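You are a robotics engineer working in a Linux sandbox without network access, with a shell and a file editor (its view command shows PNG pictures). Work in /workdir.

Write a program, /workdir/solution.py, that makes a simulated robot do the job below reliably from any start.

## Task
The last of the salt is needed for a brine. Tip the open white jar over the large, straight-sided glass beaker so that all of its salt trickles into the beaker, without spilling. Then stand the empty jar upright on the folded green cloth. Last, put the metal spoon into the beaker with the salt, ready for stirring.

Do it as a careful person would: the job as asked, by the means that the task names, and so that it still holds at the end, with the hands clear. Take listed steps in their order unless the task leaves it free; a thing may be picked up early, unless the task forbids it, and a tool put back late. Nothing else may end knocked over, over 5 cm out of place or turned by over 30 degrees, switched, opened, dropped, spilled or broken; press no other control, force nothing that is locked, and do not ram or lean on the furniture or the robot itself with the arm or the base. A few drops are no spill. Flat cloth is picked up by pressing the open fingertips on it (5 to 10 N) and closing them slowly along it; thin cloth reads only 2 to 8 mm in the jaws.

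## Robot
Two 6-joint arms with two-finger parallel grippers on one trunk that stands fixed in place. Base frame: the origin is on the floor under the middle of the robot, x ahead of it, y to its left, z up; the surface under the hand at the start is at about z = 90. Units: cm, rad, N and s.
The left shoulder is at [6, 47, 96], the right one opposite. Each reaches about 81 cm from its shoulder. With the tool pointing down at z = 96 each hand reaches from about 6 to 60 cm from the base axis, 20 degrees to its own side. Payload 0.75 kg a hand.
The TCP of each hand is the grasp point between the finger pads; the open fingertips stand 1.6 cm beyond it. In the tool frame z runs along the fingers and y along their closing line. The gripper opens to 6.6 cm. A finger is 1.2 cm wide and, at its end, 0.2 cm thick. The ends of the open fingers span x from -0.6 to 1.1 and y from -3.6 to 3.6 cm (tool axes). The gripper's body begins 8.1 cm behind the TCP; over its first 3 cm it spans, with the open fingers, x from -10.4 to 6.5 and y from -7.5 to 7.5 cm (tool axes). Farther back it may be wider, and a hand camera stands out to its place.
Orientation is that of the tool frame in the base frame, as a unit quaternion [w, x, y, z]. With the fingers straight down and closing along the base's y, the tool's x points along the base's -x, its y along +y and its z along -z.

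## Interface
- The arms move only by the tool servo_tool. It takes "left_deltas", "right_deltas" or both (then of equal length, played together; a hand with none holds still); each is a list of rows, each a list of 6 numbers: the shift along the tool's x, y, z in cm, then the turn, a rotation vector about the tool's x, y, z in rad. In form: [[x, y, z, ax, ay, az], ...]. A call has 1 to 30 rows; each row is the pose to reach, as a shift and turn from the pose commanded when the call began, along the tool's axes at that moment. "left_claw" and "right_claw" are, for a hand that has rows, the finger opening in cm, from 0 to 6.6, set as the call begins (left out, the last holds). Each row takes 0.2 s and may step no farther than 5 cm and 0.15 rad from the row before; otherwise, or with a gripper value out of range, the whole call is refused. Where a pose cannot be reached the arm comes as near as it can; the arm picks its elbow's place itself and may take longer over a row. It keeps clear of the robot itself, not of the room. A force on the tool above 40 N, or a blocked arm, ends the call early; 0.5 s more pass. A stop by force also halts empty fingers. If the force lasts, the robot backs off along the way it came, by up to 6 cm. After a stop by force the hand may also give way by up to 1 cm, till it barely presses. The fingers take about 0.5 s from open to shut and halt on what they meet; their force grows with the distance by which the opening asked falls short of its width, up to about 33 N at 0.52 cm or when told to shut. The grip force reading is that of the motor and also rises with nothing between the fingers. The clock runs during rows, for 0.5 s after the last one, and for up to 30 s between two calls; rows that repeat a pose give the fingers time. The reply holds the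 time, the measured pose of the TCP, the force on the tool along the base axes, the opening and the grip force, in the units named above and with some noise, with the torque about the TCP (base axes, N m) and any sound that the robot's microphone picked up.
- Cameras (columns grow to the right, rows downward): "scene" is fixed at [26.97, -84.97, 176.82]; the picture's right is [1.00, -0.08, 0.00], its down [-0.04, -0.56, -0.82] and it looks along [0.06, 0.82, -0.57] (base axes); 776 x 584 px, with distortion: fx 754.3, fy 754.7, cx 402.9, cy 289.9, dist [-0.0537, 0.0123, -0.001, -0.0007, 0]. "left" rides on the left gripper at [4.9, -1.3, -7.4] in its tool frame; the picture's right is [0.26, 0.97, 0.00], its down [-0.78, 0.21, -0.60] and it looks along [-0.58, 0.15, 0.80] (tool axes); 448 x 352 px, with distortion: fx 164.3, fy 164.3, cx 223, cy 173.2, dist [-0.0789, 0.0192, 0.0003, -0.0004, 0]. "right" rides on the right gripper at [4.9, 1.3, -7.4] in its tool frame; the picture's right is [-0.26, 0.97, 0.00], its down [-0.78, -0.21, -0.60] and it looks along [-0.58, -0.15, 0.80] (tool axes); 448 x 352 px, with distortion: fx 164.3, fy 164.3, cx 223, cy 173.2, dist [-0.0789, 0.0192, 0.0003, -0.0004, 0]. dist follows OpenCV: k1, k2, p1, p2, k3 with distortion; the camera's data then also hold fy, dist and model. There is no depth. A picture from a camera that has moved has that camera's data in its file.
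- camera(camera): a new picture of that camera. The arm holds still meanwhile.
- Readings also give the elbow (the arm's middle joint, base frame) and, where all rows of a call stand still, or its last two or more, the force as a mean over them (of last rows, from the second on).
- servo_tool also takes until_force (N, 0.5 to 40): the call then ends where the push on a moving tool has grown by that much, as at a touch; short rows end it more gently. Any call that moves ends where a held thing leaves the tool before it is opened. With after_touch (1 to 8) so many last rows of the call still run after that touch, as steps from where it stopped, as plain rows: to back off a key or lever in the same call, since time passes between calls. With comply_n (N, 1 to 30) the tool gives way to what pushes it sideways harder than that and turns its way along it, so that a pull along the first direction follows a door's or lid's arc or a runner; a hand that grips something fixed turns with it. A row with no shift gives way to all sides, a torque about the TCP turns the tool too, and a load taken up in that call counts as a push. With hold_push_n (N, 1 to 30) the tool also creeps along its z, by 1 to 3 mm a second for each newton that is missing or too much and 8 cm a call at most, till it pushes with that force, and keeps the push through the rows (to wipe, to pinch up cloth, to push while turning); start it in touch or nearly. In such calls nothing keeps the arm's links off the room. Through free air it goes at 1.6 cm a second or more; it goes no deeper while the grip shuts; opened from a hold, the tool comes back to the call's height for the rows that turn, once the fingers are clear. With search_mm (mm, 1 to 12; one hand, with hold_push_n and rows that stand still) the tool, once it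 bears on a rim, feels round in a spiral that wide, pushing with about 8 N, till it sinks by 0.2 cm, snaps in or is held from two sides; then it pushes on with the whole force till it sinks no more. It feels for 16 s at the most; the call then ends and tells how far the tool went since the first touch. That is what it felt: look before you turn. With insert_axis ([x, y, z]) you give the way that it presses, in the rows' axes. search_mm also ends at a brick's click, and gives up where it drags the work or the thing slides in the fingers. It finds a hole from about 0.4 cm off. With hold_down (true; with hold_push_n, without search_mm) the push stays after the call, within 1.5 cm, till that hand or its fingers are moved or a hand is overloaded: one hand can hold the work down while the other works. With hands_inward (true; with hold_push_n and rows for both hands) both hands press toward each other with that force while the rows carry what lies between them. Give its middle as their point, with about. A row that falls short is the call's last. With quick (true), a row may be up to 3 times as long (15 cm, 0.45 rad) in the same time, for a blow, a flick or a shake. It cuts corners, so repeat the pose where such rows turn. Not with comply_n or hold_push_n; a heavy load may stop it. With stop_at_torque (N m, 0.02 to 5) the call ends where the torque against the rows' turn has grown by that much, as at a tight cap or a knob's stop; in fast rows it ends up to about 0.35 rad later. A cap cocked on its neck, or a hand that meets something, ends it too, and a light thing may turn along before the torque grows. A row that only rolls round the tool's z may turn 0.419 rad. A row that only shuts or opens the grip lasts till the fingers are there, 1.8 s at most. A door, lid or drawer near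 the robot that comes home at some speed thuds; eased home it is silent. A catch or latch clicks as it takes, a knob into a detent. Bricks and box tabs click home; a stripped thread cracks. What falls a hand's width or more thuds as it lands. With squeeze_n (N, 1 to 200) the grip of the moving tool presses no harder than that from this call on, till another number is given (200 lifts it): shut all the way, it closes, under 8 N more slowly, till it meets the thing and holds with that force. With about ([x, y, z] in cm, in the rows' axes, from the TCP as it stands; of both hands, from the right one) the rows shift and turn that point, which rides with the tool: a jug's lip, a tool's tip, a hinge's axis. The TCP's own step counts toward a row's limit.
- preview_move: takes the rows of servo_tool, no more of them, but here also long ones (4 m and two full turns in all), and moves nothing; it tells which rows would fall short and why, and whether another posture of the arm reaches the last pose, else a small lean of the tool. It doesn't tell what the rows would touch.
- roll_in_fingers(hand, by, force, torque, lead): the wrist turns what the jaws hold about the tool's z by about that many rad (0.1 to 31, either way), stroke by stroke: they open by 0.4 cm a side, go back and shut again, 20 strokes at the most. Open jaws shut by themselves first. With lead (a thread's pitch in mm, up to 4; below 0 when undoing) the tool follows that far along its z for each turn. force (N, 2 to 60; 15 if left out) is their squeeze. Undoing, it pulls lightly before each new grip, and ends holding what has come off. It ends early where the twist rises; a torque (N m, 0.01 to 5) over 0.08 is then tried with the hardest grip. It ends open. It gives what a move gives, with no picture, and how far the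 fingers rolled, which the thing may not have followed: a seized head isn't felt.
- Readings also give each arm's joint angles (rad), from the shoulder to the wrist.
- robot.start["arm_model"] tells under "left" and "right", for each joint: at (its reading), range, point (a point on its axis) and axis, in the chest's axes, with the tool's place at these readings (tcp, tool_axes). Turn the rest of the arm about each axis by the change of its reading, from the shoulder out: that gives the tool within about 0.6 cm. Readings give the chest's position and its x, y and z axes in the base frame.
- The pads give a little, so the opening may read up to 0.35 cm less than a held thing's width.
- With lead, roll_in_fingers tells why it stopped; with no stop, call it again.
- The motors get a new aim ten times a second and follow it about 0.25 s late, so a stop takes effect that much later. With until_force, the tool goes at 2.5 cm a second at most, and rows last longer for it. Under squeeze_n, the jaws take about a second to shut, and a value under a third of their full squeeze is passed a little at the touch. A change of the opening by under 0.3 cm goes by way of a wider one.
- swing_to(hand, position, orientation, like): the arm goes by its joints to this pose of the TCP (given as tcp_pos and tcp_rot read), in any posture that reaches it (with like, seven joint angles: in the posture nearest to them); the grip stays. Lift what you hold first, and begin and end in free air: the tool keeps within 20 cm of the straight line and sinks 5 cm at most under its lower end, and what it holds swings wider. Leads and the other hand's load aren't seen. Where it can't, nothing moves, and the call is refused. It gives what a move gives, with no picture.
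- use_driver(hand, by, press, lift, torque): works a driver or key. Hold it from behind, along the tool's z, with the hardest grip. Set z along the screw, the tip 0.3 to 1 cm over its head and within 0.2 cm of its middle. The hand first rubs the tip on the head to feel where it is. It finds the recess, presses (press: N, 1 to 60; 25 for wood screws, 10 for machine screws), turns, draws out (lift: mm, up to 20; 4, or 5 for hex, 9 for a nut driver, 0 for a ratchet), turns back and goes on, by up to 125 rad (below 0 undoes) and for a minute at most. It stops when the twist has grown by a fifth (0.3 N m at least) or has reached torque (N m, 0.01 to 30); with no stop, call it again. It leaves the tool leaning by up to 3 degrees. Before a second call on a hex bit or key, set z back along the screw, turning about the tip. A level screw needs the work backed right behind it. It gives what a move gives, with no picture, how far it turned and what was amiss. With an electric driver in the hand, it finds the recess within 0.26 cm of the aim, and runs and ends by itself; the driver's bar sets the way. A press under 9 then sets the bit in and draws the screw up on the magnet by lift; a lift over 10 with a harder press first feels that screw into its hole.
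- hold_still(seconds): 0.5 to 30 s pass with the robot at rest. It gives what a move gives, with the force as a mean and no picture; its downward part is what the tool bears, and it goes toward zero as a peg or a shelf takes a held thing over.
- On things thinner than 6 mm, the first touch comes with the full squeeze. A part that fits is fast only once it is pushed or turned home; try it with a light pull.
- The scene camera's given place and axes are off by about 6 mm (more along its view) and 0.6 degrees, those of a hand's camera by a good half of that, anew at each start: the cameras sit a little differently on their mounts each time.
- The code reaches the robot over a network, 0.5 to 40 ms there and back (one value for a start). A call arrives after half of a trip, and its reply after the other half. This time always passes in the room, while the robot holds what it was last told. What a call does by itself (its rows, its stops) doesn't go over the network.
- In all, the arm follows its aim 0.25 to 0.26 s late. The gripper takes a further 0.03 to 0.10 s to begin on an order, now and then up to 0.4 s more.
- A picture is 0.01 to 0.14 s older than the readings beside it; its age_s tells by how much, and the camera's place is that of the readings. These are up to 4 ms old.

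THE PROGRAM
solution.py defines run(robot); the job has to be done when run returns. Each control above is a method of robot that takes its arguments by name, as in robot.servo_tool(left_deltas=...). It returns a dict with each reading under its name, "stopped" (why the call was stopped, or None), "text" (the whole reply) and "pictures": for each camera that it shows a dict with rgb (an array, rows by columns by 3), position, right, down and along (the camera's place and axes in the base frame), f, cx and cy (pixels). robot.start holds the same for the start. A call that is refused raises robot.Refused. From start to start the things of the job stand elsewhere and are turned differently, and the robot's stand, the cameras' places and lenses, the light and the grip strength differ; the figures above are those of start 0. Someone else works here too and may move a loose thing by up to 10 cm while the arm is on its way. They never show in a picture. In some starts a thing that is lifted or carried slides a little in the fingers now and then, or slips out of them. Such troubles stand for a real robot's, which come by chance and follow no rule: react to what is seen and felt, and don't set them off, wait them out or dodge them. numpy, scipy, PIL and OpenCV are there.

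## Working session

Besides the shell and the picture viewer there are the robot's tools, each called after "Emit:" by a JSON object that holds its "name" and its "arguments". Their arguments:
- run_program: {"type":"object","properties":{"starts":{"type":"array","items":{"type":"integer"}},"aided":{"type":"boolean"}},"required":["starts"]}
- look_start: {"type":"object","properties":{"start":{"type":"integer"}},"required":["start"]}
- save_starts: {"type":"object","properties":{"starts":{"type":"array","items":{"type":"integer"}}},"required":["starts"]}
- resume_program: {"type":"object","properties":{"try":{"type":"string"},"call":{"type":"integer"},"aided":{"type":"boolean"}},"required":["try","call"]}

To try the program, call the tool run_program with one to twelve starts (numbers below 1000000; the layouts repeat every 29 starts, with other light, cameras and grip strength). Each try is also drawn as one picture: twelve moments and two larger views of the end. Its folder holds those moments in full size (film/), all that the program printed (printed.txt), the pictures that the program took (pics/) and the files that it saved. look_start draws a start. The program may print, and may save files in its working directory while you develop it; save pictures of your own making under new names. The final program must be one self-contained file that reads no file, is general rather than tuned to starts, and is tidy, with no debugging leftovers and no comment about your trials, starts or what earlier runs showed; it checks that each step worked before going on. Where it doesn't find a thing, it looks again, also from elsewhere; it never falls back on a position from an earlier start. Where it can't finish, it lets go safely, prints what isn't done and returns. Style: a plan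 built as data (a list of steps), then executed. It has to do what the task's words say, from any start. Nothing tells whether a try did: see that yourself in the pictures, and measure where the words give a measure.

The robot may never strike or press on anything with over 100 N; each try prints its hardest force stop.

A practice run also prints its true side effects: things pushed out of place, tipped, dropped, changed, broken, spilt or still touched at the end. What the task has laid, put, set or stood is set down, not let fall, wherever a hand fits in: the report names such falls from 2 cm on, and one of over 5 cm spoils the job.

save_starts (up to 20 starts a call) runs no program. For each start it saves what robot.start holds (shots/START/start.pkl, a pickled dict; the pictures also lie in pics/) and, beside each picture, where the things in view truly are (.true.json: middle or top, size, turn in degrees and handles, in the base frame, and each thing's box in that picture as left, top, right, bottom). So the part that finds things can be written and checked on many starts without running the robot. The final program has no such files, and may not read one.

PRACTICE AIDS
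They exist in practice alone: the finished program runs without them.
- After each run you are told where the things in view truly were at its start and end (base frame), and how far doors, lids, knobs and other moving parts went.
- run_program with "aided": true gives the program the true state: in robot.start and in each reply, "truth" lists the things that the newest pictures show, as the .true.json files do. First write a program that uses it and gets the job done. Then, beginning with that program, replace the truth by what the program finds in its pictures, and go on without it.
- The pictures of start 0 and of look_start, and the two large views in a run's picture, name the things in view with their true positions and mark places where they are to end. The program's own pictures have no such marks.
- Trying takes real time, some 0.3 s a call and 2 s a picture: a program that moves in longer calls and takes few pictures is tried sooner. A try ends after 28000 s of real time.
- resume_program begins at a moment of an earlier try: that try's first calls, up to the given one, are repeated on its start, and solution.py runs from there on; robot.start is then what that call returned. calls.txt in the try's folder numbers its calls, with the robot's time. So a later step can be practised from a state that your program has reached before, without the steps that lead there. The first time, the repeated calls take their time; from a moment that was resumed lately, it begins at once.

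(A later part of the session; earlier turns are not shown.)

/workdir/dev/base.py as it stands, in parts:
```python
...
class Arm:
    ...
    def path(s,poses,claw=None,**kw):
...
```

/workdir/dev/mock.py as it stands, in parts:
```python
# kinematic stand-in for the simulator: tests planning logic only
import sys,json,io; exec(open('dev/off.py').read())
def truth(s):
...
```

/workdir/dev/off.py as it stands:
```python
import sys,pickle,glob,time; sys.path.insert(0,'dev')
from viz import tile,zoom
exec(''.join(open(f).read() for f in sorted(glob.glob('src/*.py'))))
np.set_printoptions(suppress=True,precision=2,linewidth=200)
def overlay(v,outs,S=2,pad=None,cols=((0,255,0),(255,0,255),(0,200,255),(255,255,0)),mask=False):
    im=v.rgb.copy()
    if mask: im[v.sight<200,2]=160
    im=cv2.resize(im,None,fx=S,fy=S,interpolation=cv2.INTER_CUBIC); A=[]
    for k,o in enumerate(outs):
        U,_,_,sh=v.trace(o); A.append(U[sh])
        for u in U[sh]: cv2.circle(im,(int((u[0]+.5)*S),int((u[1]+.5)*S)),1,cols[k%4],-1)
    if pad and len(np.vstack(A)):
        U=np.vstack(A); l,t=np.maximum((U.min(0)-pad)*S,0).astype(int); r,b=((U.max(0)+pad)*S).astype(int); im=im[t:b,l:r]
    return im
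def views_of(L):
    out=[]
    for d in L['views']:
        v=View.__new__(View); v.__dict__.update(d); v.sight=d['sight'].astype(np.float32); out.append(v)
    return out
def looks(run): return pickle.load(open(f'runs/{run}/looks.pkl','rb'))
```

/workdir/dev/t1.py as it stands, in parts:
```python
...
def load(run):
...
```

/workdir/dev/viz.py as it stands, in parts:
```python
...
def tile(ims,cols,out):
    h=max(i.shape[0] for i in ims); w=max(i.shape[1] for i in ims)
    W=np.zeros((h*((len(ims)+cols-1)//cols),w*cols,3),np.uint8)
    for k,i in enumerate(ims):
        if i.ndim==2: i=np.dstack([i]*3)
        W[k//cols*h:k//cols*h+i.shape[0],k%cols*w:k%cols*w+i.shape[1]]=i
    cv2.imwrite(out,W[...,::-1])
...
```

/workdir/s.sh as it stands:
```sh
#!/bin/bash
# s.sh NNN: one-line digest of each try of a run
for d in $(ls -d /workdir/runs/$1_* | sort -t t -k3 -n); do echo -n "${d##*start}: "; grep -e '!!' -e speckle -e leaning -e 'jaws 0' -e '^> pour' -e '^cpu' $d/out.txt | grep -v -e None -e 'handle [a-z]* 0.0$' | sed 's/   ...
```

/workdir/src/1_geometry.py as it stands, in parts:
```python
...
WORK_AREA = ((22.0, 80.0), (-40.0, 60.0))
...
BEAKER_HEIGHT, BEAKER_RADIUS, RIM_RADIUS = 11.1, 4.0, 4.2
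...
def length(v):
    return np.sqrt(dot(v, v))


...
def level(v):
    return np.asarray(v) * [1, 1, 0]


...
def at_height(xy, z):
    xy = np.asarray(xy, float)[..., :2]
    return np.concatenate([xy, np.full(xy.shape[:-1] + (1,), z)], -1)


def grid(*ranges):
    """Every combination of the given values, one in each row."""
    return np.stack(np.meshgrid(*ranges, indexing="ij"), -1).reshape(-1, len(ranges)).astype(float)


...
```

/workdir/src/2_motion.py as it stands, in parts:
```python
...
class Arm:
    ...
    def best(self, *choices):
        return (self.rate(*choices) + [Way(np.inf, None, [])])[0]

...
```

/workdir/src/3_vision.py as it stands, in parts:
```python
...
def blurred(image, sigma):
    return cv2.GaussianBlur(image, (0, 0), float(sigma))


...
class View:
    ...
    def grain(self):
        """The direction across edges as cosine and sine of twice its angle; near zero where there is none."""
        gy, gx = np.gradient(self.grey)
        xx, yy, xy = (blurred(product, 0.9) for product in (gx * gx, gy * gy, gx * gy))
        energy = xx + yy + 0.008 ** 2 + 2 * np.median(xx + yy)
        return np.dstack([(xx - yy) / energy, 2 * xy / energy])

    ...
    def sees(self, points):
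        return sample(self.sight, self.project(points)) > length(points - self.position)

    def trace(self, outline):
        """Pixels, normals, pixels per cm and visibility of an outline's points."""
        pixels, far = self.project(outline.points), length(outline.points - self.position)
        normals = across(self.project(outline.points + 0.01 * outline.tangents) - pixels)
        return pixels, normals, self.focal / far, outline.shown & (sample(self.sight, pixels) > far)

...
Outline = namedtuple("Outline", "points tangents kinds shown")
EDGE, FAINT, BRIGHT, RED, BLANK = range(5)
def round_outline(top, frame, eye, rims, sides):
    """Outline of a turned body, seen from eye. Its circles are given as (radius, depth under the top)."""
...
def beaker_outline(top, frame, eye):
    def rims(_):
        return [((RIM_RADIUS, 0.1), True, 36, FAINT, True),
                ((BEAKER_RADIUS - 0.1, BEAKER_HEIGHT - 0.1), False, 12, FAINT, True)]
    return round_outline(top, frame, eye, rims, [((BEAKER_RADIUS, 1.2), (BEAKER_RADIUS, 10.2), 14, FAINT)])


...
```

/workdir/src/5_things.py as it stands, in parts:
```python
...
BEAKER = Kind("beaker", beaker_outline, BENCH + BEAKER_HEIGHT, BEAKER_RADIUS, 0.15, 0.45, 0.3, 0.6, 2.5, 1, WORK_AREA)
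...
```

View /workdir/pics/v.png

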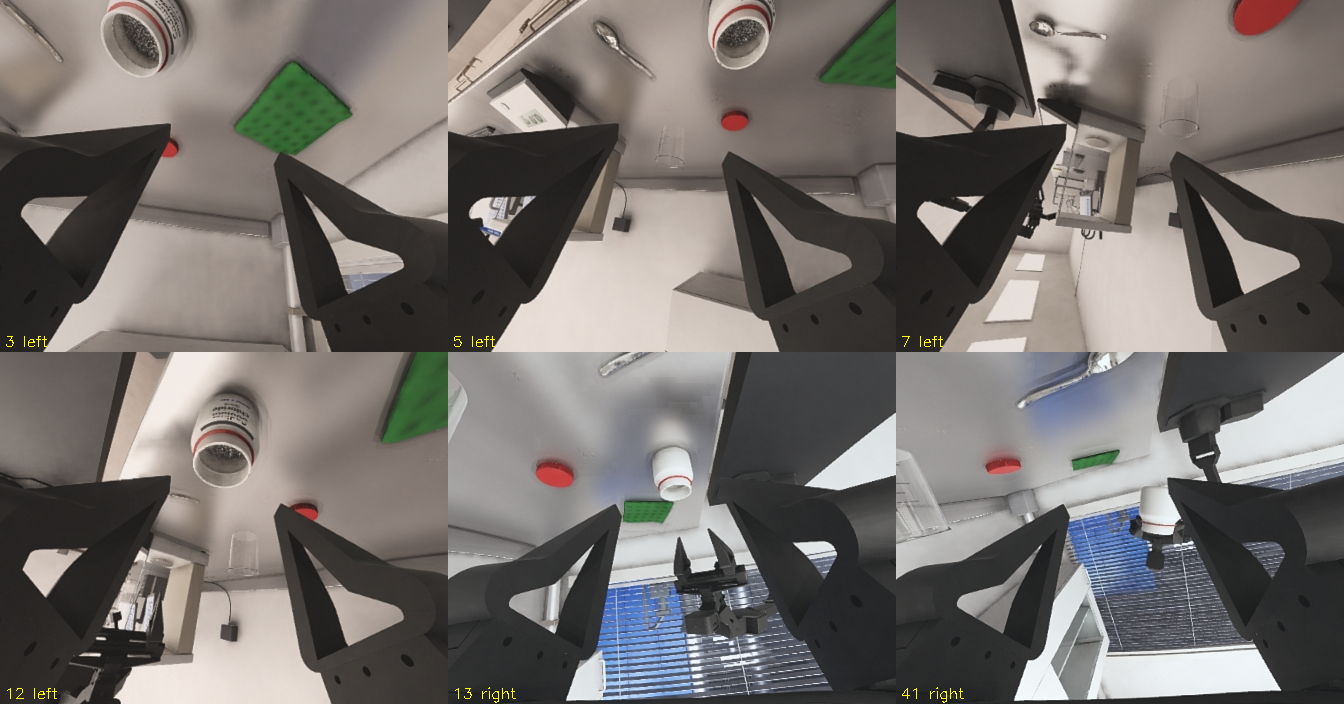

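```bash
cd /workdir && sed -n 188,300p src/3_vision.py; cat dev/replay.py; ls runs/*/looks.pkl | wc -l; ls -la runs/01[2-7]*/looks.pkl | awk '{print $5,$9}' | head -30; nproc
```

```text
SPOON_WIRES = [wire(np.multiply(line, [1, sign, 1]), spacing, kind) for sign in (1, -1) for line, spacing, kind in [
    (SPOON_HANDLE, 0.6, EDGE), (SPOON_BOWL, 0.35, EDGE),
    ([(-8.5, 0.3, 0), (-11.5, 0.3, 0)], 0.75, BLANK), ([(8.5, 0.3, 0.6), (11.5, 0.3, 0.6)], 0.75, BLANK)]]


def spoon_outline(origin, frame, _):
    return wire_outline(SPOON_WIRES, origin, frame)


# The balance, from the middle of its foot: the boxes that hold it, and its plainest edges.
BALANCE_BOXES = np.array([[(-6.1, -10.2, 0), (18.3, 10.2, 37.5)], [(-18.3, -10.2, 0), (-14, 10.2, 6)],
                          [(-14, -10.2, 0), (-10, 10.2, 7.4)], [(-10, -10.2, 0), (-6, 10.2, 9)],
                          [(-9, -9, 23), (0, -3, 38.5)]])
BALANCE_WIRES = [wire(line, 2.5) for line in [
    [(-5.9, -10, 37), (-5.9, 10, 37), (17.6, 10, 37), (17.6, -10, 37), (-5.9, -10, 37)],
    [(-5.5, 10.1, 8.6), (-17.3, 10.1, 4.3), (-17.3, -10.1, 4.3), (-5.5, -10.1, 8.6), (-5.5, 10.1, 8.6)],
    [(-5.2, 9.5, 10), (-5.2, 9.5, 35)]]]
BALANCE_LEFT_WIRES = [wire([(-5, 10, 0), (17, 10, 0)], 2.5), wire([(16.9, 9.7, 7), (16.9, 9.7, 35)], 2.5)]


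def balance_outline(origin, frame, eye):
    from_left = eye[1] > np.median(origin[..., 1]) + 15
    return wire_outline(BALANCE_WIRES + (BALANCE_LEFT_WIRES if from_left else []), origin, frame)


# ---------------------------------------------------------------- fitting

def solve(misfit, start, prior, spread, tolerances):
    """Robust least squares with a prior. misfit maps rows of parameters to rows of errors."""
    x, nudge = np.array(start, float), 1e-3 * spread
    for tolerance in tolerances:
        errors = misfit(x + np.vstack([0 * nudge, np.diag(nudge)]))
        slopes = (errors[1:] - errors[0]) / nudge[:, None]
        weighted = slopes / (1 + (errors[0] / tolerance) ** 2) ** 2
        information = weighted @ slopes.T + np.diag(spread ** -2.0)
        x = x - np.linalg.solve(information, weighted @ errors[0] + (x - prior) / spread ** 2)
    return x, np.linalg.inv(information)


def likeness(view, outline, slack):
    """For each pose of an outline: how well the picture bears it out (up to 1), and what share of it is in sight."""
    pixels, normals, scale, shown = view.trace(outline)
    sigma = np.clip(slack * np.median(scale[..., 0]), 0.3, 8)
    grain = blurred(view.grain, sigma)
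    marks = (sample(grain[..., 0], pixels) * (normals[..., 0] ** 2 - normals[..., 1] ** 2)
             + sample(grain[..., 1], pixels) * 2 * normals[..., 0] * normals[..., 1])
    ring = outline.kinds == RED
    if ring.any():
        red, at = blurred(np.clip(view.red / 0.25, 0, 1.3), sigma), pixels[..., ring, :]
        off = normals[..., ring, :] * (0.6 * scale[..., ring, None] + 1.5 * sigma + 1)
        marks[..., ring] = 1.5 * (sample(red, at) - np.maximum(sample(red, at + off), sample(red, at - off))) - 0.3
    blank = outline.kinds == BLANK
    marks[..., blank] = -2.5 * np.maximum(marks[..., blank] - 0.1, 0)
    count = np.sum(outline.shown & ~blank, -1) + 1e-9
    return (marks * shown).sum(-1) / count, (shown & ~blank).sum(-1) / count


def edge_offsets(view, outline, reach):
    """How far along its normal each point of an outline lies from its edge in the picture, and how surely."""
    pixels, normals, scale, shown = view.trace(outline)
    offsets = np.arange(-reach, reach + 0.1, 0.5)

    def profile(image, shift):
        return sample(image, pixels[:, None] + (offsets + shift)[..., None] * normals[:, None], np.nan)

    def step(shift):
        return np.abs(profile(view.grey, shift + 1) - profile(view.grey, shift - 1))

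    def ridge(image, wide):
        return (sum(profile(image, k * wide / 3) for k in (-1, 0, 1)) / 3
                - (profile(image, wide) + profile(image, -wide)) / 2)

    wide = 0.25 * scale[:, None]
    strength = np.nan_to_num(np.choose(outline.kinds[:, None], [
        step(0) / 0.08, (step(-1) + step(0) + step(1)) / 0.15,
        ridge(view.grey, wide + 1) / 0.07, ridge(view.red, wide + 2) / 0.1, 0]))
    before, at, after = strength[:, :-2], strength[:, 1:-1], strength[:, 2:]
    peaks = np.maximum(at, 0) * (at >= before) * (at > after)
    best = np.arange(len(at)), (np.sqrt(peaks) * np.exp(-0.4 * (offsets[1:-1] / reach) ** 2)).argmax(1)
    between = (before - after)[best] / np.minimum((before - 2 * at + after)[best], -1e-6) / 4
    return (pixels + (offsets[1:-1][best[1]] + np.clip(between, -0.25, 0.25))[:, None] * normals, normals,
            np.clip(peaks[best] - 0.15, 0, 1) * shown)


Fit = namedtuple("Fit", "view origin frame covariance quality share")


def fit(view, shape, origin, frame, spread):
    """Draw a shape onto the edges near it; spread tells how far it may shift and turn on each axis."""
    def posed(x):
        return origin + x[..., :3], rotation(x[..., 3:]) @ frame

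    x, scale = np.zeros(6), view.focal / length(origin - view.position)
    for reach in (0.35, 0.2, 0.12):
        reach = np.ceil(1.5 + reach * scale)
        targets, normals, sure = edge_offsets(view, shape(*posed(x), view.position), reach)

        def misfit(rows):
            return dot(view.project(shape(*posed(rows), view.position).points) - targets, normals) * np.sqrt(sure)
        x, covariance = solve(misfit, x, 0, spread, [reach, reach / 2, reach / 3])
    support, share = likeness(view, shape(*posed(x), view.position), 0.03)
    return Fit(view, *posed(x), covariance[:3, :3], support / max(share, 1e-6), share)


def fit_near(view, shape, origin, frame, doubt, spread):
    """Fit a shape that may be as much as doubt away from where it is thought to be."""
    steps = np.linspace(-doubt, doubt, 9)
    shifts = grid(steps, steps, steps[::4]) @ view.axes.T
    support, share = likeness(view, shape(origin + shifts, frame, view.position), doubt / 8)
    return fit(view, shape, origin + shifts[(support - 0.2 * share - 0.02 * length(shifts)).argmax()], frame, spread)
# replays a run with its own solution.py and stores every look's views (as the spoon search would get them)
import sys,pickle,os,contextlib,io
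run=sys.argv[1]; src=open(run+'/solution.py').read().split('# ---- recorder')[0]; G={}; exec(src,G); np=G['np']
log=pickle.load(open(run+'/log.pkl','rb')); T={}; OUT=[]
class R:
    class Refused(Exception): pass
    start=log[0][2]; k=0
    def __getattr__(s,n):
        def f(**a):
            s.k+=1; assert log[s.k][0]==n and s.k<int((sys.argv+[9999])[2]); r=log[s.k][2]
            if isinstance(r,str): raise s.Refused(r)
            T.update({t['name']:t for t in r.get('truth') or []}); return r
        return f
r=R(); T.update({t['name']:t for t in r.start.get('truth') or []}); B=G['Bench']; look=B.look
def hooked(b,*a,**k):
    before={t.name:t.in_tool for t in b.things}; look(b,*a,**k)
    OUT.append(dict(k=r.k,truth=dict(T),cloth=b.cloth.origin,before=before,widths={s:x.width for s,x in b.arms.items()},things={t.name:(t.origin,t.frame,t.holder and t.holder.side,t.in_tool) for t in b.things},poses={s:x.pose for s,x in b.arms.items()},
        views=[dict(camera=v.camera,rgb=v.rgb,focal=v.focal,distortion=v.distortion,lens=v.lens,position=v.position,axes=v.axes,sight=np.minimum(v.sight,255).astype(np.uint8)) for v in b.views]))
B.look=hooked
try:
    with contextlib.redirect_stdout(io.StringIO()): G['run'](r)
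except Exception as e: print('ended',repr(e)[:80])
pickle.dump(OUT,open(run+'/looks.pkl','wb')); print(run,len(OUT),r.k,len(log))
26
54304611 runs/012_start0/looks.pkl
67263265 runs/012_start7/looks.pkl
63552577 runs/012_start8/looks.pkl
54316707 runs/013_start10/looks.pkl
92509322 runs/013_start16/looks.pkl
54941390 runs/013_start20/looks.pkl
93155908 runs/013_start3/looks.pkl
66619689 runs/014_start30/looks.pkl
75862270 runs/014_start31/looks.pkl
52501737 runs/014_start33/looks.pkl
109722308 runs/014_start34/looks.pkl
63548006 runs/014_start35/looks.pkl
57394629 runs/014_start38/looks.pkl
185688190 runs/014_start40/looks.pkl
141215492 runs/014_start41/looks.pkl
79578323 runs/014_start42/looks.pkl
158973036 runs/014_start43/looks.pkl
54313943 runs/014_start44/looks.pkl
120223831 runs/014_start46/looks.pkl
2
```

```bash
cd /workdir && export OMP_NUM_THREADS=1 OPENBLAS_NUM_THREADS=1; ls -d runs/017_* | xargs -P 2 -n 1 python3 dev/replay.py; ls runs/*/looks.pkl | sed 's/runs.//; s/.looks.pkl//' | tr '\n' ' '; ./s.sh 017
```

```text
runs/017_start31 35 192 193
runs/017_start34 59 309 310
runs/017_start40 38 196 197
runs/017_start41 45 279 280
runs/017_start47 20 112 113
runs/017_start43 40 202 203
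runs/017_start50 34 208 209
runs/017_start51 22 128 129
runs/017_start53 21 113 114
runs/017_start52 25 162 163
runs/017_start54 21 119 120
runs/017_start55 21 110 111
008_start19 009_start2 010_start0 010_start10 011_start0 011_start4 011_start8 012_start0 012_start7 012_start8 013_start10 013_start16 013_start20 013_start3 014_start30 014_start31 014_start33 014_start34 014_start35 014_start38 014_start40 014_start41 014_start42 014_start43 014_start44 014_start46 017_start31 017_start34 017_start40 017_start41 017_start43 017_start47 017_start50 017_start51 017_start52 017_start53 017_start54 017_start55 31: w6.09 P !left arm did not get there: stopped in row 7 (lef w6.13 P spr9.39 spl1.14 w0.91 !right arm can't follow that path w0.68 hh0.71 cpu50 
34: w5.98 P spl8.85 w6.07 !left arm has no clear way there spl6.35 w6.06 w5.91 P w6.05 !left arm has no clear way there spl1.25 w0.67 hh0.75 cpu79 
40: w6.14 P sps11.4 !spoon is nowhere to be seen w6.07 spl1.37 w0.7 hh0.77 cpu72 
41: w5.94 P sps9.19 w6.09 !left arm has no clear way there spl1.17 w0.62 !right arm did not get there: stopped in row 9 (ri !spoon or the beaker is no longer where it was w0.01 !jaws shut to 0.01 cm, which doesn't fit the spoon w0.0 !jaws shut to 0.0 cm, which doesn't fit the spoon w0.02 !jaws shut to 0.02 cm, which doesn't fit the spoon w0.46 w0.66 !right arm can't follow that path hh0.6 cpu67 
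43: w5.96 P sps11.2 spl1.38 w0.0 !jaws shut to 0.0 cm, which doesn't fit the spoon w0.65 !beaker is nowhere to be seen !right arm has no clear way there !right arm has no clear way there !right arm has no clear way there !right arm has no clear way there !right arm has no clear way there !right arm has no clear way there !right arm has no clear way there !right arm has no clear way there !right arm has no clear way there cpu101 
47: w5.93 P sps7.9 spl0.83 w0.72 hh0.69 cpu27 
50: w5.96 P sps5.94 spl1.1 w0.53 w0.63 !spoon has shifted in the fingers w0.67 hh0.49 cpu66 
51: w6.05 P sps6.3 spl1.38 w0.67 hh0.72 cpu24 
52: w6.07 P sps8.21 spl1.0 w0.65 w0.68 hh0.75 cpu44 
53: w5.96 P sps9.17 spl1.17 w0.69 hh0.77 cpu29 
54: w6.11 P sps7.17 spl1.32 w0.69 hh0.76 cpu25 
55: w6.04 P spr8.26 spl0.94 w0.68 hh0.58 cpu25 
```

```bash
cd /workdir && mkdir -p data && cat > dev/mkdata.py <<'E'
# distinct views with the true places, from the replayed runs
exec(open('dev/off.py').read()); import os
n=0
for f in sorted(glob.glob('runs/*/looks.pkl')):
    run=f.split('/')[1]
    if os.path.exists(f'data/{run}.pkl') or run[:3]<'011' and run not in('008_start19','009_start2') or run in('011_start0','011_start8'): continue
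    D=[]; last={}; Ls=looks(run)
    for i,L in enumerate(Ls):
        if 'large beaker' not in L['truth']: continue
        for d in L['views']:
            c=d['camera']
            if c=='scene':
                if i and i%6!=2: continue
            elif any(length(d['position']-p)<4 for p in last.get(c,[])[-3:]): continue
            last.setdefault(c,[]).append(d['position'])
            D.append(dict(run=run,i=i,k=L['k'],view=d,things=L['things'],cloth=L['cloth'],truth={k:(np.array(L['truth'][t]['centre']),L['truth'][t].get('yaw')) for k,t in dict(jar='salt jar',beaker='large beaker',spoon='sample spoon',balance='analytical balance').items() if t in L['truth']}))
    pickle.dump(D,open(f'data/{run}.pkl','wb')); n+=len(D)
print(n)
E
python3 dev/mkdata.py; du -sh data; cat > /tmp/z.py <<'E'
exec(open('dev/off.py').read())
ims=[]
for run in ['017_start43','014_start34','017_start52','017_start50']:
    D=pickle.load(open(f'data/{run}.pkl','rb')); n=0
    for d in D:
        v=views_of(dict(views=[d['view']]))[0]; top=at_height(d['truth']['beaker'][0],BEAKER.height)
        px,_,_,sh=v.trace(beaker_outline(top,np.eye(3),v.position))
        if sh.mean()<.6 or length(top-v.position)>v.focal/2.5 or n>=6: continue
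        c=(px.min(0)+px.max(0))/2; r=np.ptp(px,axis=0).max()*.65; s=110/r
        im=cv2.warpAffine(v.rgb,np.array([[s,0,110-s*c[0]],[0,s,110-s*c[1]]]),(220,220),flags=cv2.INTER_CUBIC).astype(float)
        im=np.clip(128+2.5*(im-np.median(im)),0,255).astype(np.uint8); cv2.putText(im,f'{d["k"]}{v.camera[0]} {v.focal/length(top-v.position):.1f}',(2,14),0,.45,(255,255,0)); ims.append(im); n+=1
    ims+=[ims[0]*0]*(6-n)
tile(ims,6,'pics/v.png')
E
python3 /tmp/z.py
```

```text
1081
877M	data
```

View /workdir/pics/v.png

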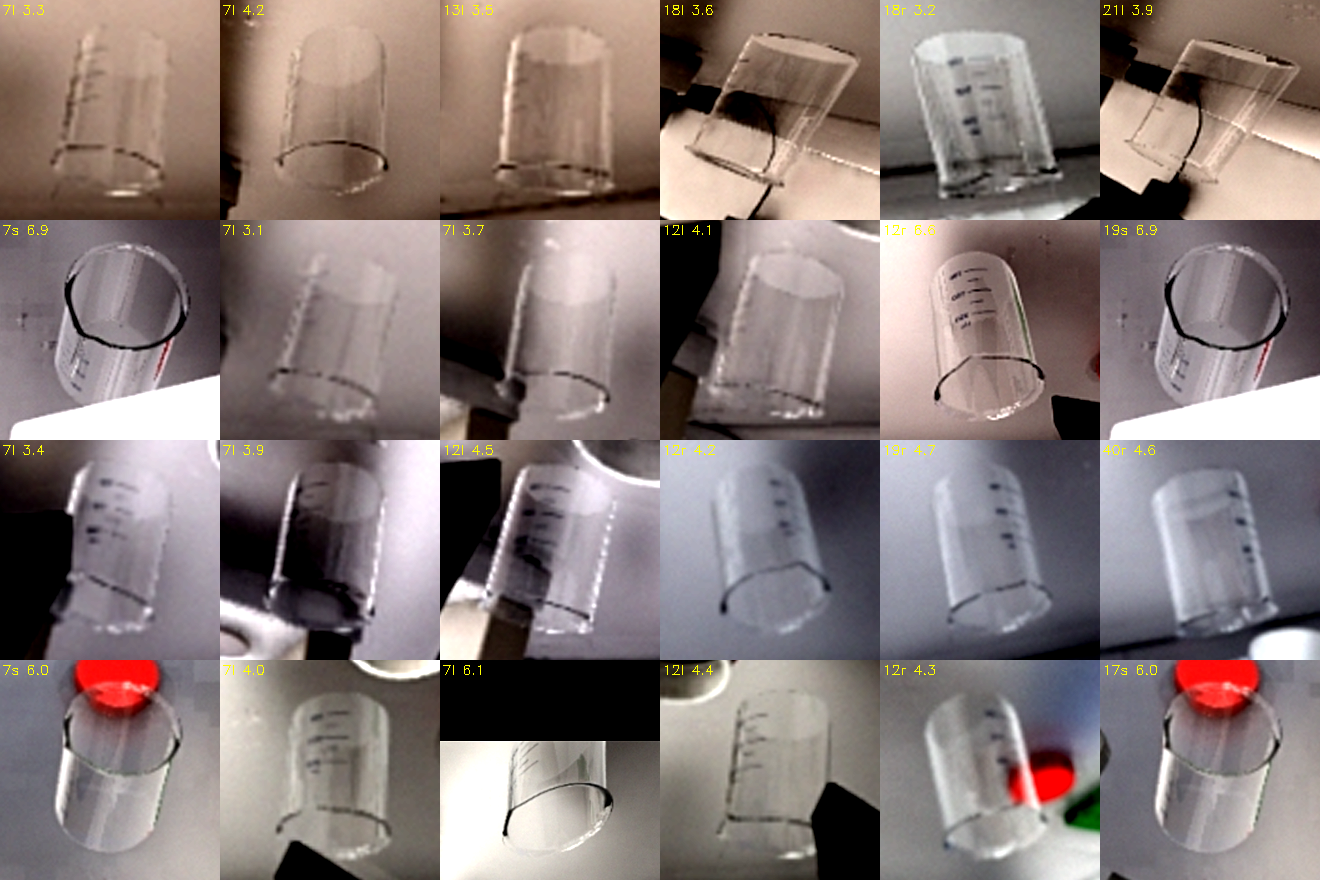

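```bash
cd /workdir && cat > dev/ev.py <<'E'
# compares edge measures: quality at the true place against the best false place, view by view
exec(open('dev/off.py').read())
K=16
def bank(g,sa,sl,hp,K=K):
    r=int(2.5*sl+.5); y,x=np.mgrid[-r:r+1,-r:r+1]; g=g-blurred(g,hp); E=[]
    for a in np.arange(K)*np.pi/K:
        u=(x*np.cos(a)+y*np.sin(a))/sa; w=(y*np.cos(a)-x*np.sin(a))/sl; b=np.exp(-(u*u+w*w)/2)
        e=0
        for k in (u*b,(u*u-(u*u*b).sum()/b.sum())*b): e=e+cv2.filter2D(g,-1,(k/np.abs(k).sum()).astype(np.float32))**2
        E.append(e)
    return np.array(E)
def norm(E,a,b,c,p=1):
    m=E.mean(0); N=E**p/(E**p+(a*m+b*np.median(m)+c*c)**p); return N-N.mean(0)
def old(v):
    a=np.arange(K)*2*np.pi/K; return (v.grain[...,0]*np.cos(a)[:,None,None]+v.grain[...,1]*np.sin(a)[:,None,None]).astype(np.float32)
def index(v,o):
    px,n,sc,sh=v.trace(o); h,w=v.sight.shape
    k=np.rint(np.arctan2(n[...,1],n[...,0])*K/np.pi).astype(int)%K
    return (k*h+np.clip(np.rint(px[...,1]),0,h-1).astype(int))*w+np.clip(np.rint(px[...,0]),0,w-1).astype(int),sh,np.median(sc[...,0])
def soft(F,s): return np.array([blurred(f,s) for f in F]).ravel()
def evaluate(files,variants,kind=BEAKER,every=1,shape=None):
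    R=[]; shape=shape or kind.shape; I=np.eye(3)
    xs,ys=(np.arange(l,h,.6) for l,h in WORK_AREA); O=at_height(grid(xs,ys),kind.height); n=0
    for f in files:
        for d in pickle.load(open(f,'rb')):
            n+=1
            if n%every: continue
            v=views_of(dict(views=[d['view']]))[0]; top=at_height(d['truth'][kind.name][0],kind.height); J=d['truth']['jar'][0]
            ok=maximum_filter(v.sees(O).reshape(len(xs),-1),7).ravel()&(length(O-v.position)<v.focal/kind.detail)&(length(O-top)>2.5)&(length(O-v.position)>10)
            if J[2]<97: ok&=length(level(O-J))>7.3
            if not ok.any(): continue
            o=shape(O[ok],I,v.position); ix,sh,sc=index(v,Outline(o.points[...,::2,:],o.tangents[...,::2,:],o.kinds[::2],o.shown[...,::2])); P=O[ok]
            row=dict(id=f'{d["run"]}#{d["k"]}{v.camera[0]}',scale=v.focal/length(top-v.position),t=[],f=[],fd=[])
            cache={}
            def fine(F,p):
                for doubt in(.8,.16):
                    key=(tuple(p.round(3)),doubt); st=np.linspace(-doubt,doubt,9 if doubt>.5 else 5); S=grid(st,st,[-doubt,0,doubt])@v.axes.T
                    if key not in cache: cache[key]=index(v,shape(p+S,I,v.position))
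                    i,s,_=cache[key]; sup=(F[i]*s).mean(-1); b=(sup-.1*s.mean(-1)).argmax(); p=p+S[b]
                return sup[b]/max(s[b].mean(),.8),s[b].mean(),length(level(p-top))
            for F in variants(v):
                c=(soft(F,max(.2*sc,.5))[ix]*sh).mean(-1); F=soft(F,.4); best=(0,0,0)
                for _ in range(3):
                    b=c.argmax(); r=fine(F,P[b]); c[length(P-P[b])<3]=-1
                    if r[2]>2.5: best=max(best,r)
                t=fine(F,top); row['t'].append(t[0] if t[1]>.65 and row['scale']>2.5 else np.nan); row['f'].append(best[0]); row['fd'].append(best[2])
            R.append(row)
    return R
def report(R,names):
    T=np.array([r['t'] for r in R]); F=np.array([r['f'] for r in R]); T=T[np.isfinite(T).all(1)]; print(len(T),len(F))
    for k,n in enumerate(names):
        t,f=T[:,k],F[:,k]; print(n,'true',np.percentile(t,[2,10,50]),'false',np.percentile(f,[50,90,99,100]),'found at f90/f99/max',[(t>x).mean().round(2).item() for x in np.percentile(f,[90,99,100])])
def par(variants,names,**k):
    import multiprocessing as mp
    global _job
    def _job(f): cv2.setNumThreads(1); return evaluate([f],variants,**k)
    with mp.Pool(2) as p: R=sum(p.map(_job,sorted(glob.glob('data/*.pkl')),1),[])
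    report(R,names); pickle.dump(R,open('/tmp/R.pkl','wb')); return R
E
cat > /tmp/v1.py <<'E'
exec(open('dev/ev.py').read())
B=[(.8,2,2),(.8,3,2),(1.1,3,3)]; N=[(1,2,.001,1),(1.5,2,.0005,2),(2,1,.0003,3)]
def variants(v):
    yield old(v)
    for b in B:
        E=bank(v.grey,*b)
        for n in N: yield norm(E,*n)
par(variants,['old']+[str((b,n)) for b in B for n in N],every=3)
E
export OMP_NUM_THREADS=1 OPENBLAS_NUM_THREADS=1; time python3 /tmp/v1.py
```

```text
152 348
old true [0.34 0.42 0.59] false [0.39 0.49 0.57 0.6 ] found at f90/f99/max [0.78, 0.56, 0.45]
((0.8, 2, 2), (1, 2, 0.001, 1)) true [0.25 0.27 0.33] false [0.18 0.24 0.3  0.34] found at f90/f99/max [0.98, 0.74, 0.47]
((0.8, 2, 2), (1.5, 2, 0.0005, 2)) true [0.32 0.36 0.44] false [0.22 0.31 0.38 0.44] found at f90/f99/max [0.98, 0.8, 0.49]
((0.8, 2, 2), (2, 1, 0.0003, 3)) true [0.34 0.39 0.47] false [0.23 0.34 0.39 0.47] found at f90/f99/max [0.98, 0.87, 0.5]
((0.8, 3, 2), (1, 2, 0.001, 1)) true [0.27 0.32 0.4 ] false [0.21 0.29 0.34 0.35] found at f90/f99/max [0.97, 0.76, 0.72]
((0.8, 3, 2), (1.5, 2, 0.0005, 2)) true [0.36 0.41 0.51] false [0.25 0.37 0.44 0.49] found at f90/f99/max [0.97, 0.8, 0.55]
((0.8, 3, 2), (2, 1, 0.0003, 3)) true [0.37 0.44 0.53] false [0.27 0.4  0.47 0.52] found at f90/f99/max [0.97, 0.82, 0.57]
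((1.1, 3, 3), (1, 2, 0.001, 1)) true [0.23 0.27 0.35] false [0.19 0.27 0.31 0.35] found at f90/f99/max [0.91, 0.74, 0.51]
((1.1, 3, 3), (1.5, 2, 0.0005, 2)) true [0.3  0.36 0.46] false [0.24 0.33 0.4  0.46] found at f90/f99/max [0.93, 0.73, 0.48]
((1.1, 3, 3), (2, 1, 0.0003, 3)) true [0.33 0.38 0.48] false [0.25 0.36 0.41 0.48] found at f90/f99/max [0.95, 0.82, 0.48]
real	2m57.389s
user	5m27.224s
sys	0m10.556s
```

```bash
cd /workdir && cat > /tmp/r.py <<'E'
import pickle,numpy as np,sys
np.set_printoptions(precision=2,suppress=True)
R=pickle.load(open('/tmp/R.pkl','rb')); k=int(sys.argv[1])
print(' | '.join(f"{r['id'][:3]}_{r['id'][9:]} t{r['t'][k]:.2f} f{r['f'][k]:.2f} d{r['fd'][k]:.0f}" for r in sorted(R,key=lambda r:-r['f'][k])[:24]))
for j in range(len(R[0]['f'])):
    f=np.array([r['f'][j] for r in R if r['fd'][j]>12 or r['fd'][j]==0]); t=np.array([r['t'][j] for r in R]); t=t[np.isfinite(t)]; print(j,len(f),np.percentile(f,[50,90,99,100]),np.percentile(t,[0,2,10]))
E
python3 /tmp/r.py 3
```

```text
017_43#102l t0.47 f0.47 d3 | 013_20#71l t0.47 f0.45 d3 | 017_53#76r t0.46 f0.42 d3 | 014_41#7l t0.39 f0.39 d3 | 013_3#111l tnan f0.39 d4 | 014_43#48l t0.43 f0.39 d3 | 014_40#279l t0.46 f0.39 d40 | 017_31#47l t0.41 f0.39 d4 | 017_55#100l t0.42 f0.38 d9 | 014_41#251r t0.56 f0.38 d3 | 017_34#92r t0.46 f0.38 d51 | 017_41#78l t0.45 f0.38 d3 | 014_38#18s t0.44 f0.38 d3 | 017_41#64r tnan f0.37 d23 | 014_43#21l t0.40 f0.37 d3 | 014_46#19s t0.52 f0.37 d42 | 008_19#80l tnan f0.36 d44 | 017_50#38s tnan f0.36 d47 | 017_43#21l t0.38 f0.36 d3 | 011_4#134s t0.51 f0.36 d12 | 017_50#17s t0.55 f0.36 d46 | 013_16#19l t0.35 f0.36 d3 | 013_3#19l t0.36 f0.36 d7 | 014_46#79s t0.50 f0.35 d42
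0 278 [0.38 0.5  0.58 0.6 ] [0.31 0.34 0.42]
1 249 [0.17 0.24 0.27 0.28] [0.17 0.25 0.27]
2 253 [0.22 0.29 0.35 0.36] [0.22 0.32 0.36]
3 248 [0.22 0.29 0.37 0.39] [0.24 0.34 0.39]
4 247 [0.2  0.28 0.32 0.34] [0.18 0.27 0.32]
5 247 [0.25 0.33 0.41 0.42] [0.23 0.36 0.41]
6 252 [0.25 0.34 0.43 0.45] [0.25 0.37 0.44]
7 254 [0.19 0.26 0.3  0.3 ] [0.14 0.23 0.27]
8 252 [0.23 0.32 0.38 0.39] [0.18 0.3  0.36]
9 252 [0.24 0.33 0.4  0.41] [0.2  0.33 0.38]
```

```bash
cd /workdir && python3 - <<'E'
import sys; sys.path.insert(0,'dev'); from ed import *
sub('dev/ev.py',"s[b].mean(),length(level(p-top))","s[b].mean(),length(level(p-top)),tuple(p),np.where(s[b],F[i[b]],np.nan).tolist()")
sub('dev/ev.py',"t=[],f=[],fd=[])","t=[],f=[],fd=[],all=[],file=f,n=n-1)")
sub('dev/ev.py',"if r[2]>2.5: best=max(best,r)","if r[2]>6: best=max(best,r); row['all'].append((len(row['t']),0,r))")
sub('dev/ev.py',"t=fine(F,top); ","t=fine(F,top); row['all'].append((len(row['t']),1,t)); ")
sub('dev/ev.py',"&(length(O-top)>2.5)","&(length(O-top)>6)")
E
cat > /tmp/v1.py <<'E'
exec(open('dev/ev.py').read())
def shape(top, frame, eye):
    def rims(_):
        return [((RIM_RADIUS, 0.1), True, 36, FAINT, True), ((BEAKER_RADIUS - 0.15, BEAKER_HEIGHT - 0.1), True, 24, FAINT, True)]
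    return round_outline(top, frame, eye, rims, [((BEAKER_RADIUS, 1.2), (BEAKER_RADIUS, 10.2), 14, FAINT)])
B=[(.8,2,2),(.65,2,1.3),(.65,2.5,1.3)]; N=[(2,1,.0003,3),(2,3,.001,3),(2.6,2,.0005,4)]
def variants(v):
    g=np.log(v.rgb.mean(2,dtype=np.float32)+10)
    for b in B:
        E=bank(g,*b)
        for n in N: yield norm(E,*n)
par(variants,[str((b,n)) for b in B for n in N],every=3,shape=shape)
E
export OMP_NUM_THREADS=1 OPENBLAS_NUM_THREADS=1; time python3 /tmp/v1.py
```

```text
150 348
((0.8, 2, 2), (2, 1, 0.0003, 3)) true [0.33 0.37 0.45] false [0.21 0.29 0.35 0.39] found at f90/f99/max [1.0, 0.95, 0.8]
((0.8, 2, 2), (2, 3, 0.001, 3)) true [0.31 0.35 0.43] false [0.2  0.28 0.34 0.39] found at f90/f99/max [1.0, 0.92, 0.73]
((0.8, 2, 2), (2.6, 2, 0.0005, 4)) true [0.29 0.32 0.4 ] false [0.18 0.27 0.33 0.36] found at f90/f99/max [0.99, 0.86, 0.75]
((0.65, 2, 1.3), (2, 1, 0.0003, 3)) true [0.35 0.39 0.47] false [0.22 0.31 0.36 0.44] found at f90/f99/max [1.0, 0.95, 0.69]
((0.65, 2, 1.3), (2, 3, 0.001, 3)) true [0.32 0.36 0.45] false [0.21 0.3  0.36 0.44] found at f90/f99/max [1.0, 0.89, 0.6]
((0.65, 2, 1.3), (2.6, 2, 0.0005, 4)) true [0.31 0.34 0.43] false [0.19 0.29 0.36 0.43] found at f90/f99/max [0.99, 0.85, 0.51]
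((0.65, 2.5, 1.3), (2, 1, 0.0003, 3)) true [0.37 0.42 0.5 ] false [0.23 0.33 0.39 0.47] found at f90/f99/max [1.0, 0.94, 0.65]
((0.65, 2.5, 1.3), (2, 3, 0.001, 3)) true [0.35 0.39 0.49] false [0.22 0.32 0.39 0.47] found at f90/f99/max [1.0, 0.91, 0.55]
((0.65, 2.5, 1.3), (2.6, 2, 0.0005, 4)) true [0.35 0.37 0.47] false [0.21 0.31 0.39 0.46] found at f90/f99/max [0.99, 0.88, 0.54]
real	2m23.059s
user	4m26.100s
sys	0m8.490s
```

```bash
cd /workdir && cat > /tmp/r.py <<'E'
exec(open('dev/off.py').read())
R=pickle.load(open('/tmp/R.pkl','rb')); k=int(sys.argv[1])
T=np.array([a[2][4] for r in R for a in r['all'] if a[0]==k and a[1] and np.isfinite(r['t'][k])]); FF=[(r,a[2]) for r in R for a in r['all'] if a[0]==k and not a[1]]; FF.sort(key=lambda x:-x[1][0]); F=np.array([x[1][4] for x in FF])
print('true',(100*np.nanmean(T,0)).round().astype(int)); print('false',(100*np.nanmean(F[:60],0)).round().astype(int))
ims=[]
for r,a in sorted(FF[:18],key=lambda x:x[0]['file']):
    d=pickle.load(open(r['file'],'rb'))[r['n']]; v=views_of(dict(views=[d['view']]))[0]; px,_,_,sh=v.trace(beaker_outline(np.array(a[3]),np.eye(3),v.position))
    c=(px.min(0)+px.max(0))/2; s=110/(np.ptp(px,axis=0).max()*.65)
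    im=cv2.warpAffine(v.rgb,np.array([[s,0,110-s*c[0]],[0,s,110-s*c[1]]]),(220,220),flags=cv2.INTER_CUBIC)
    for u in (px[sh]-c)*s+110: cv2.circle(im,u.astype(int),1,(0,255,0),-1)
    cv2.putText(im,f'{v.camera[0]} {a[0]:.2f}/{a[1]:.1f} {v.focal/length(a[3]-v.position):.1f}',(2,14),0,.45,(255,255,0)); ims.append(im)
tile(ims,6,'pics/v.png')
E
python3 /tmp/r.py 0
```

```text
true [47 49 51 55 51 51 48 35 17 13 40 42 48 55 62 59 55 51 54 57 57 57 53 40 37 34 23 21 32 37 28 34 38 38 39 43 24 23 15 13  4 24 54 47 45 41 43 45 44 50 49 49 48 52 22 -3  9 16 20 24 32 39 52 57 62 65
 65 66 63 63 62 63 62 61 29 38 49 58 64 64 63 66 67 65 65 66 64 63]
false [41 45 47 46 48 41 38 34 25  9 19 28 30 35 37 43 41 40 41 39 40 40 38 30 21 14 23 19 28 25 31 37 35 37 41 43 27 28 22 18 18 12  9 10 21 27 30 31 29 29 21 12 14 32  5 12  8 17 19 20 34 41 46 54 53 54
 55 51 53 53 42 46 47 45 30 33 31 37 40 43 42 40 42 45 44 40 36 30]
```

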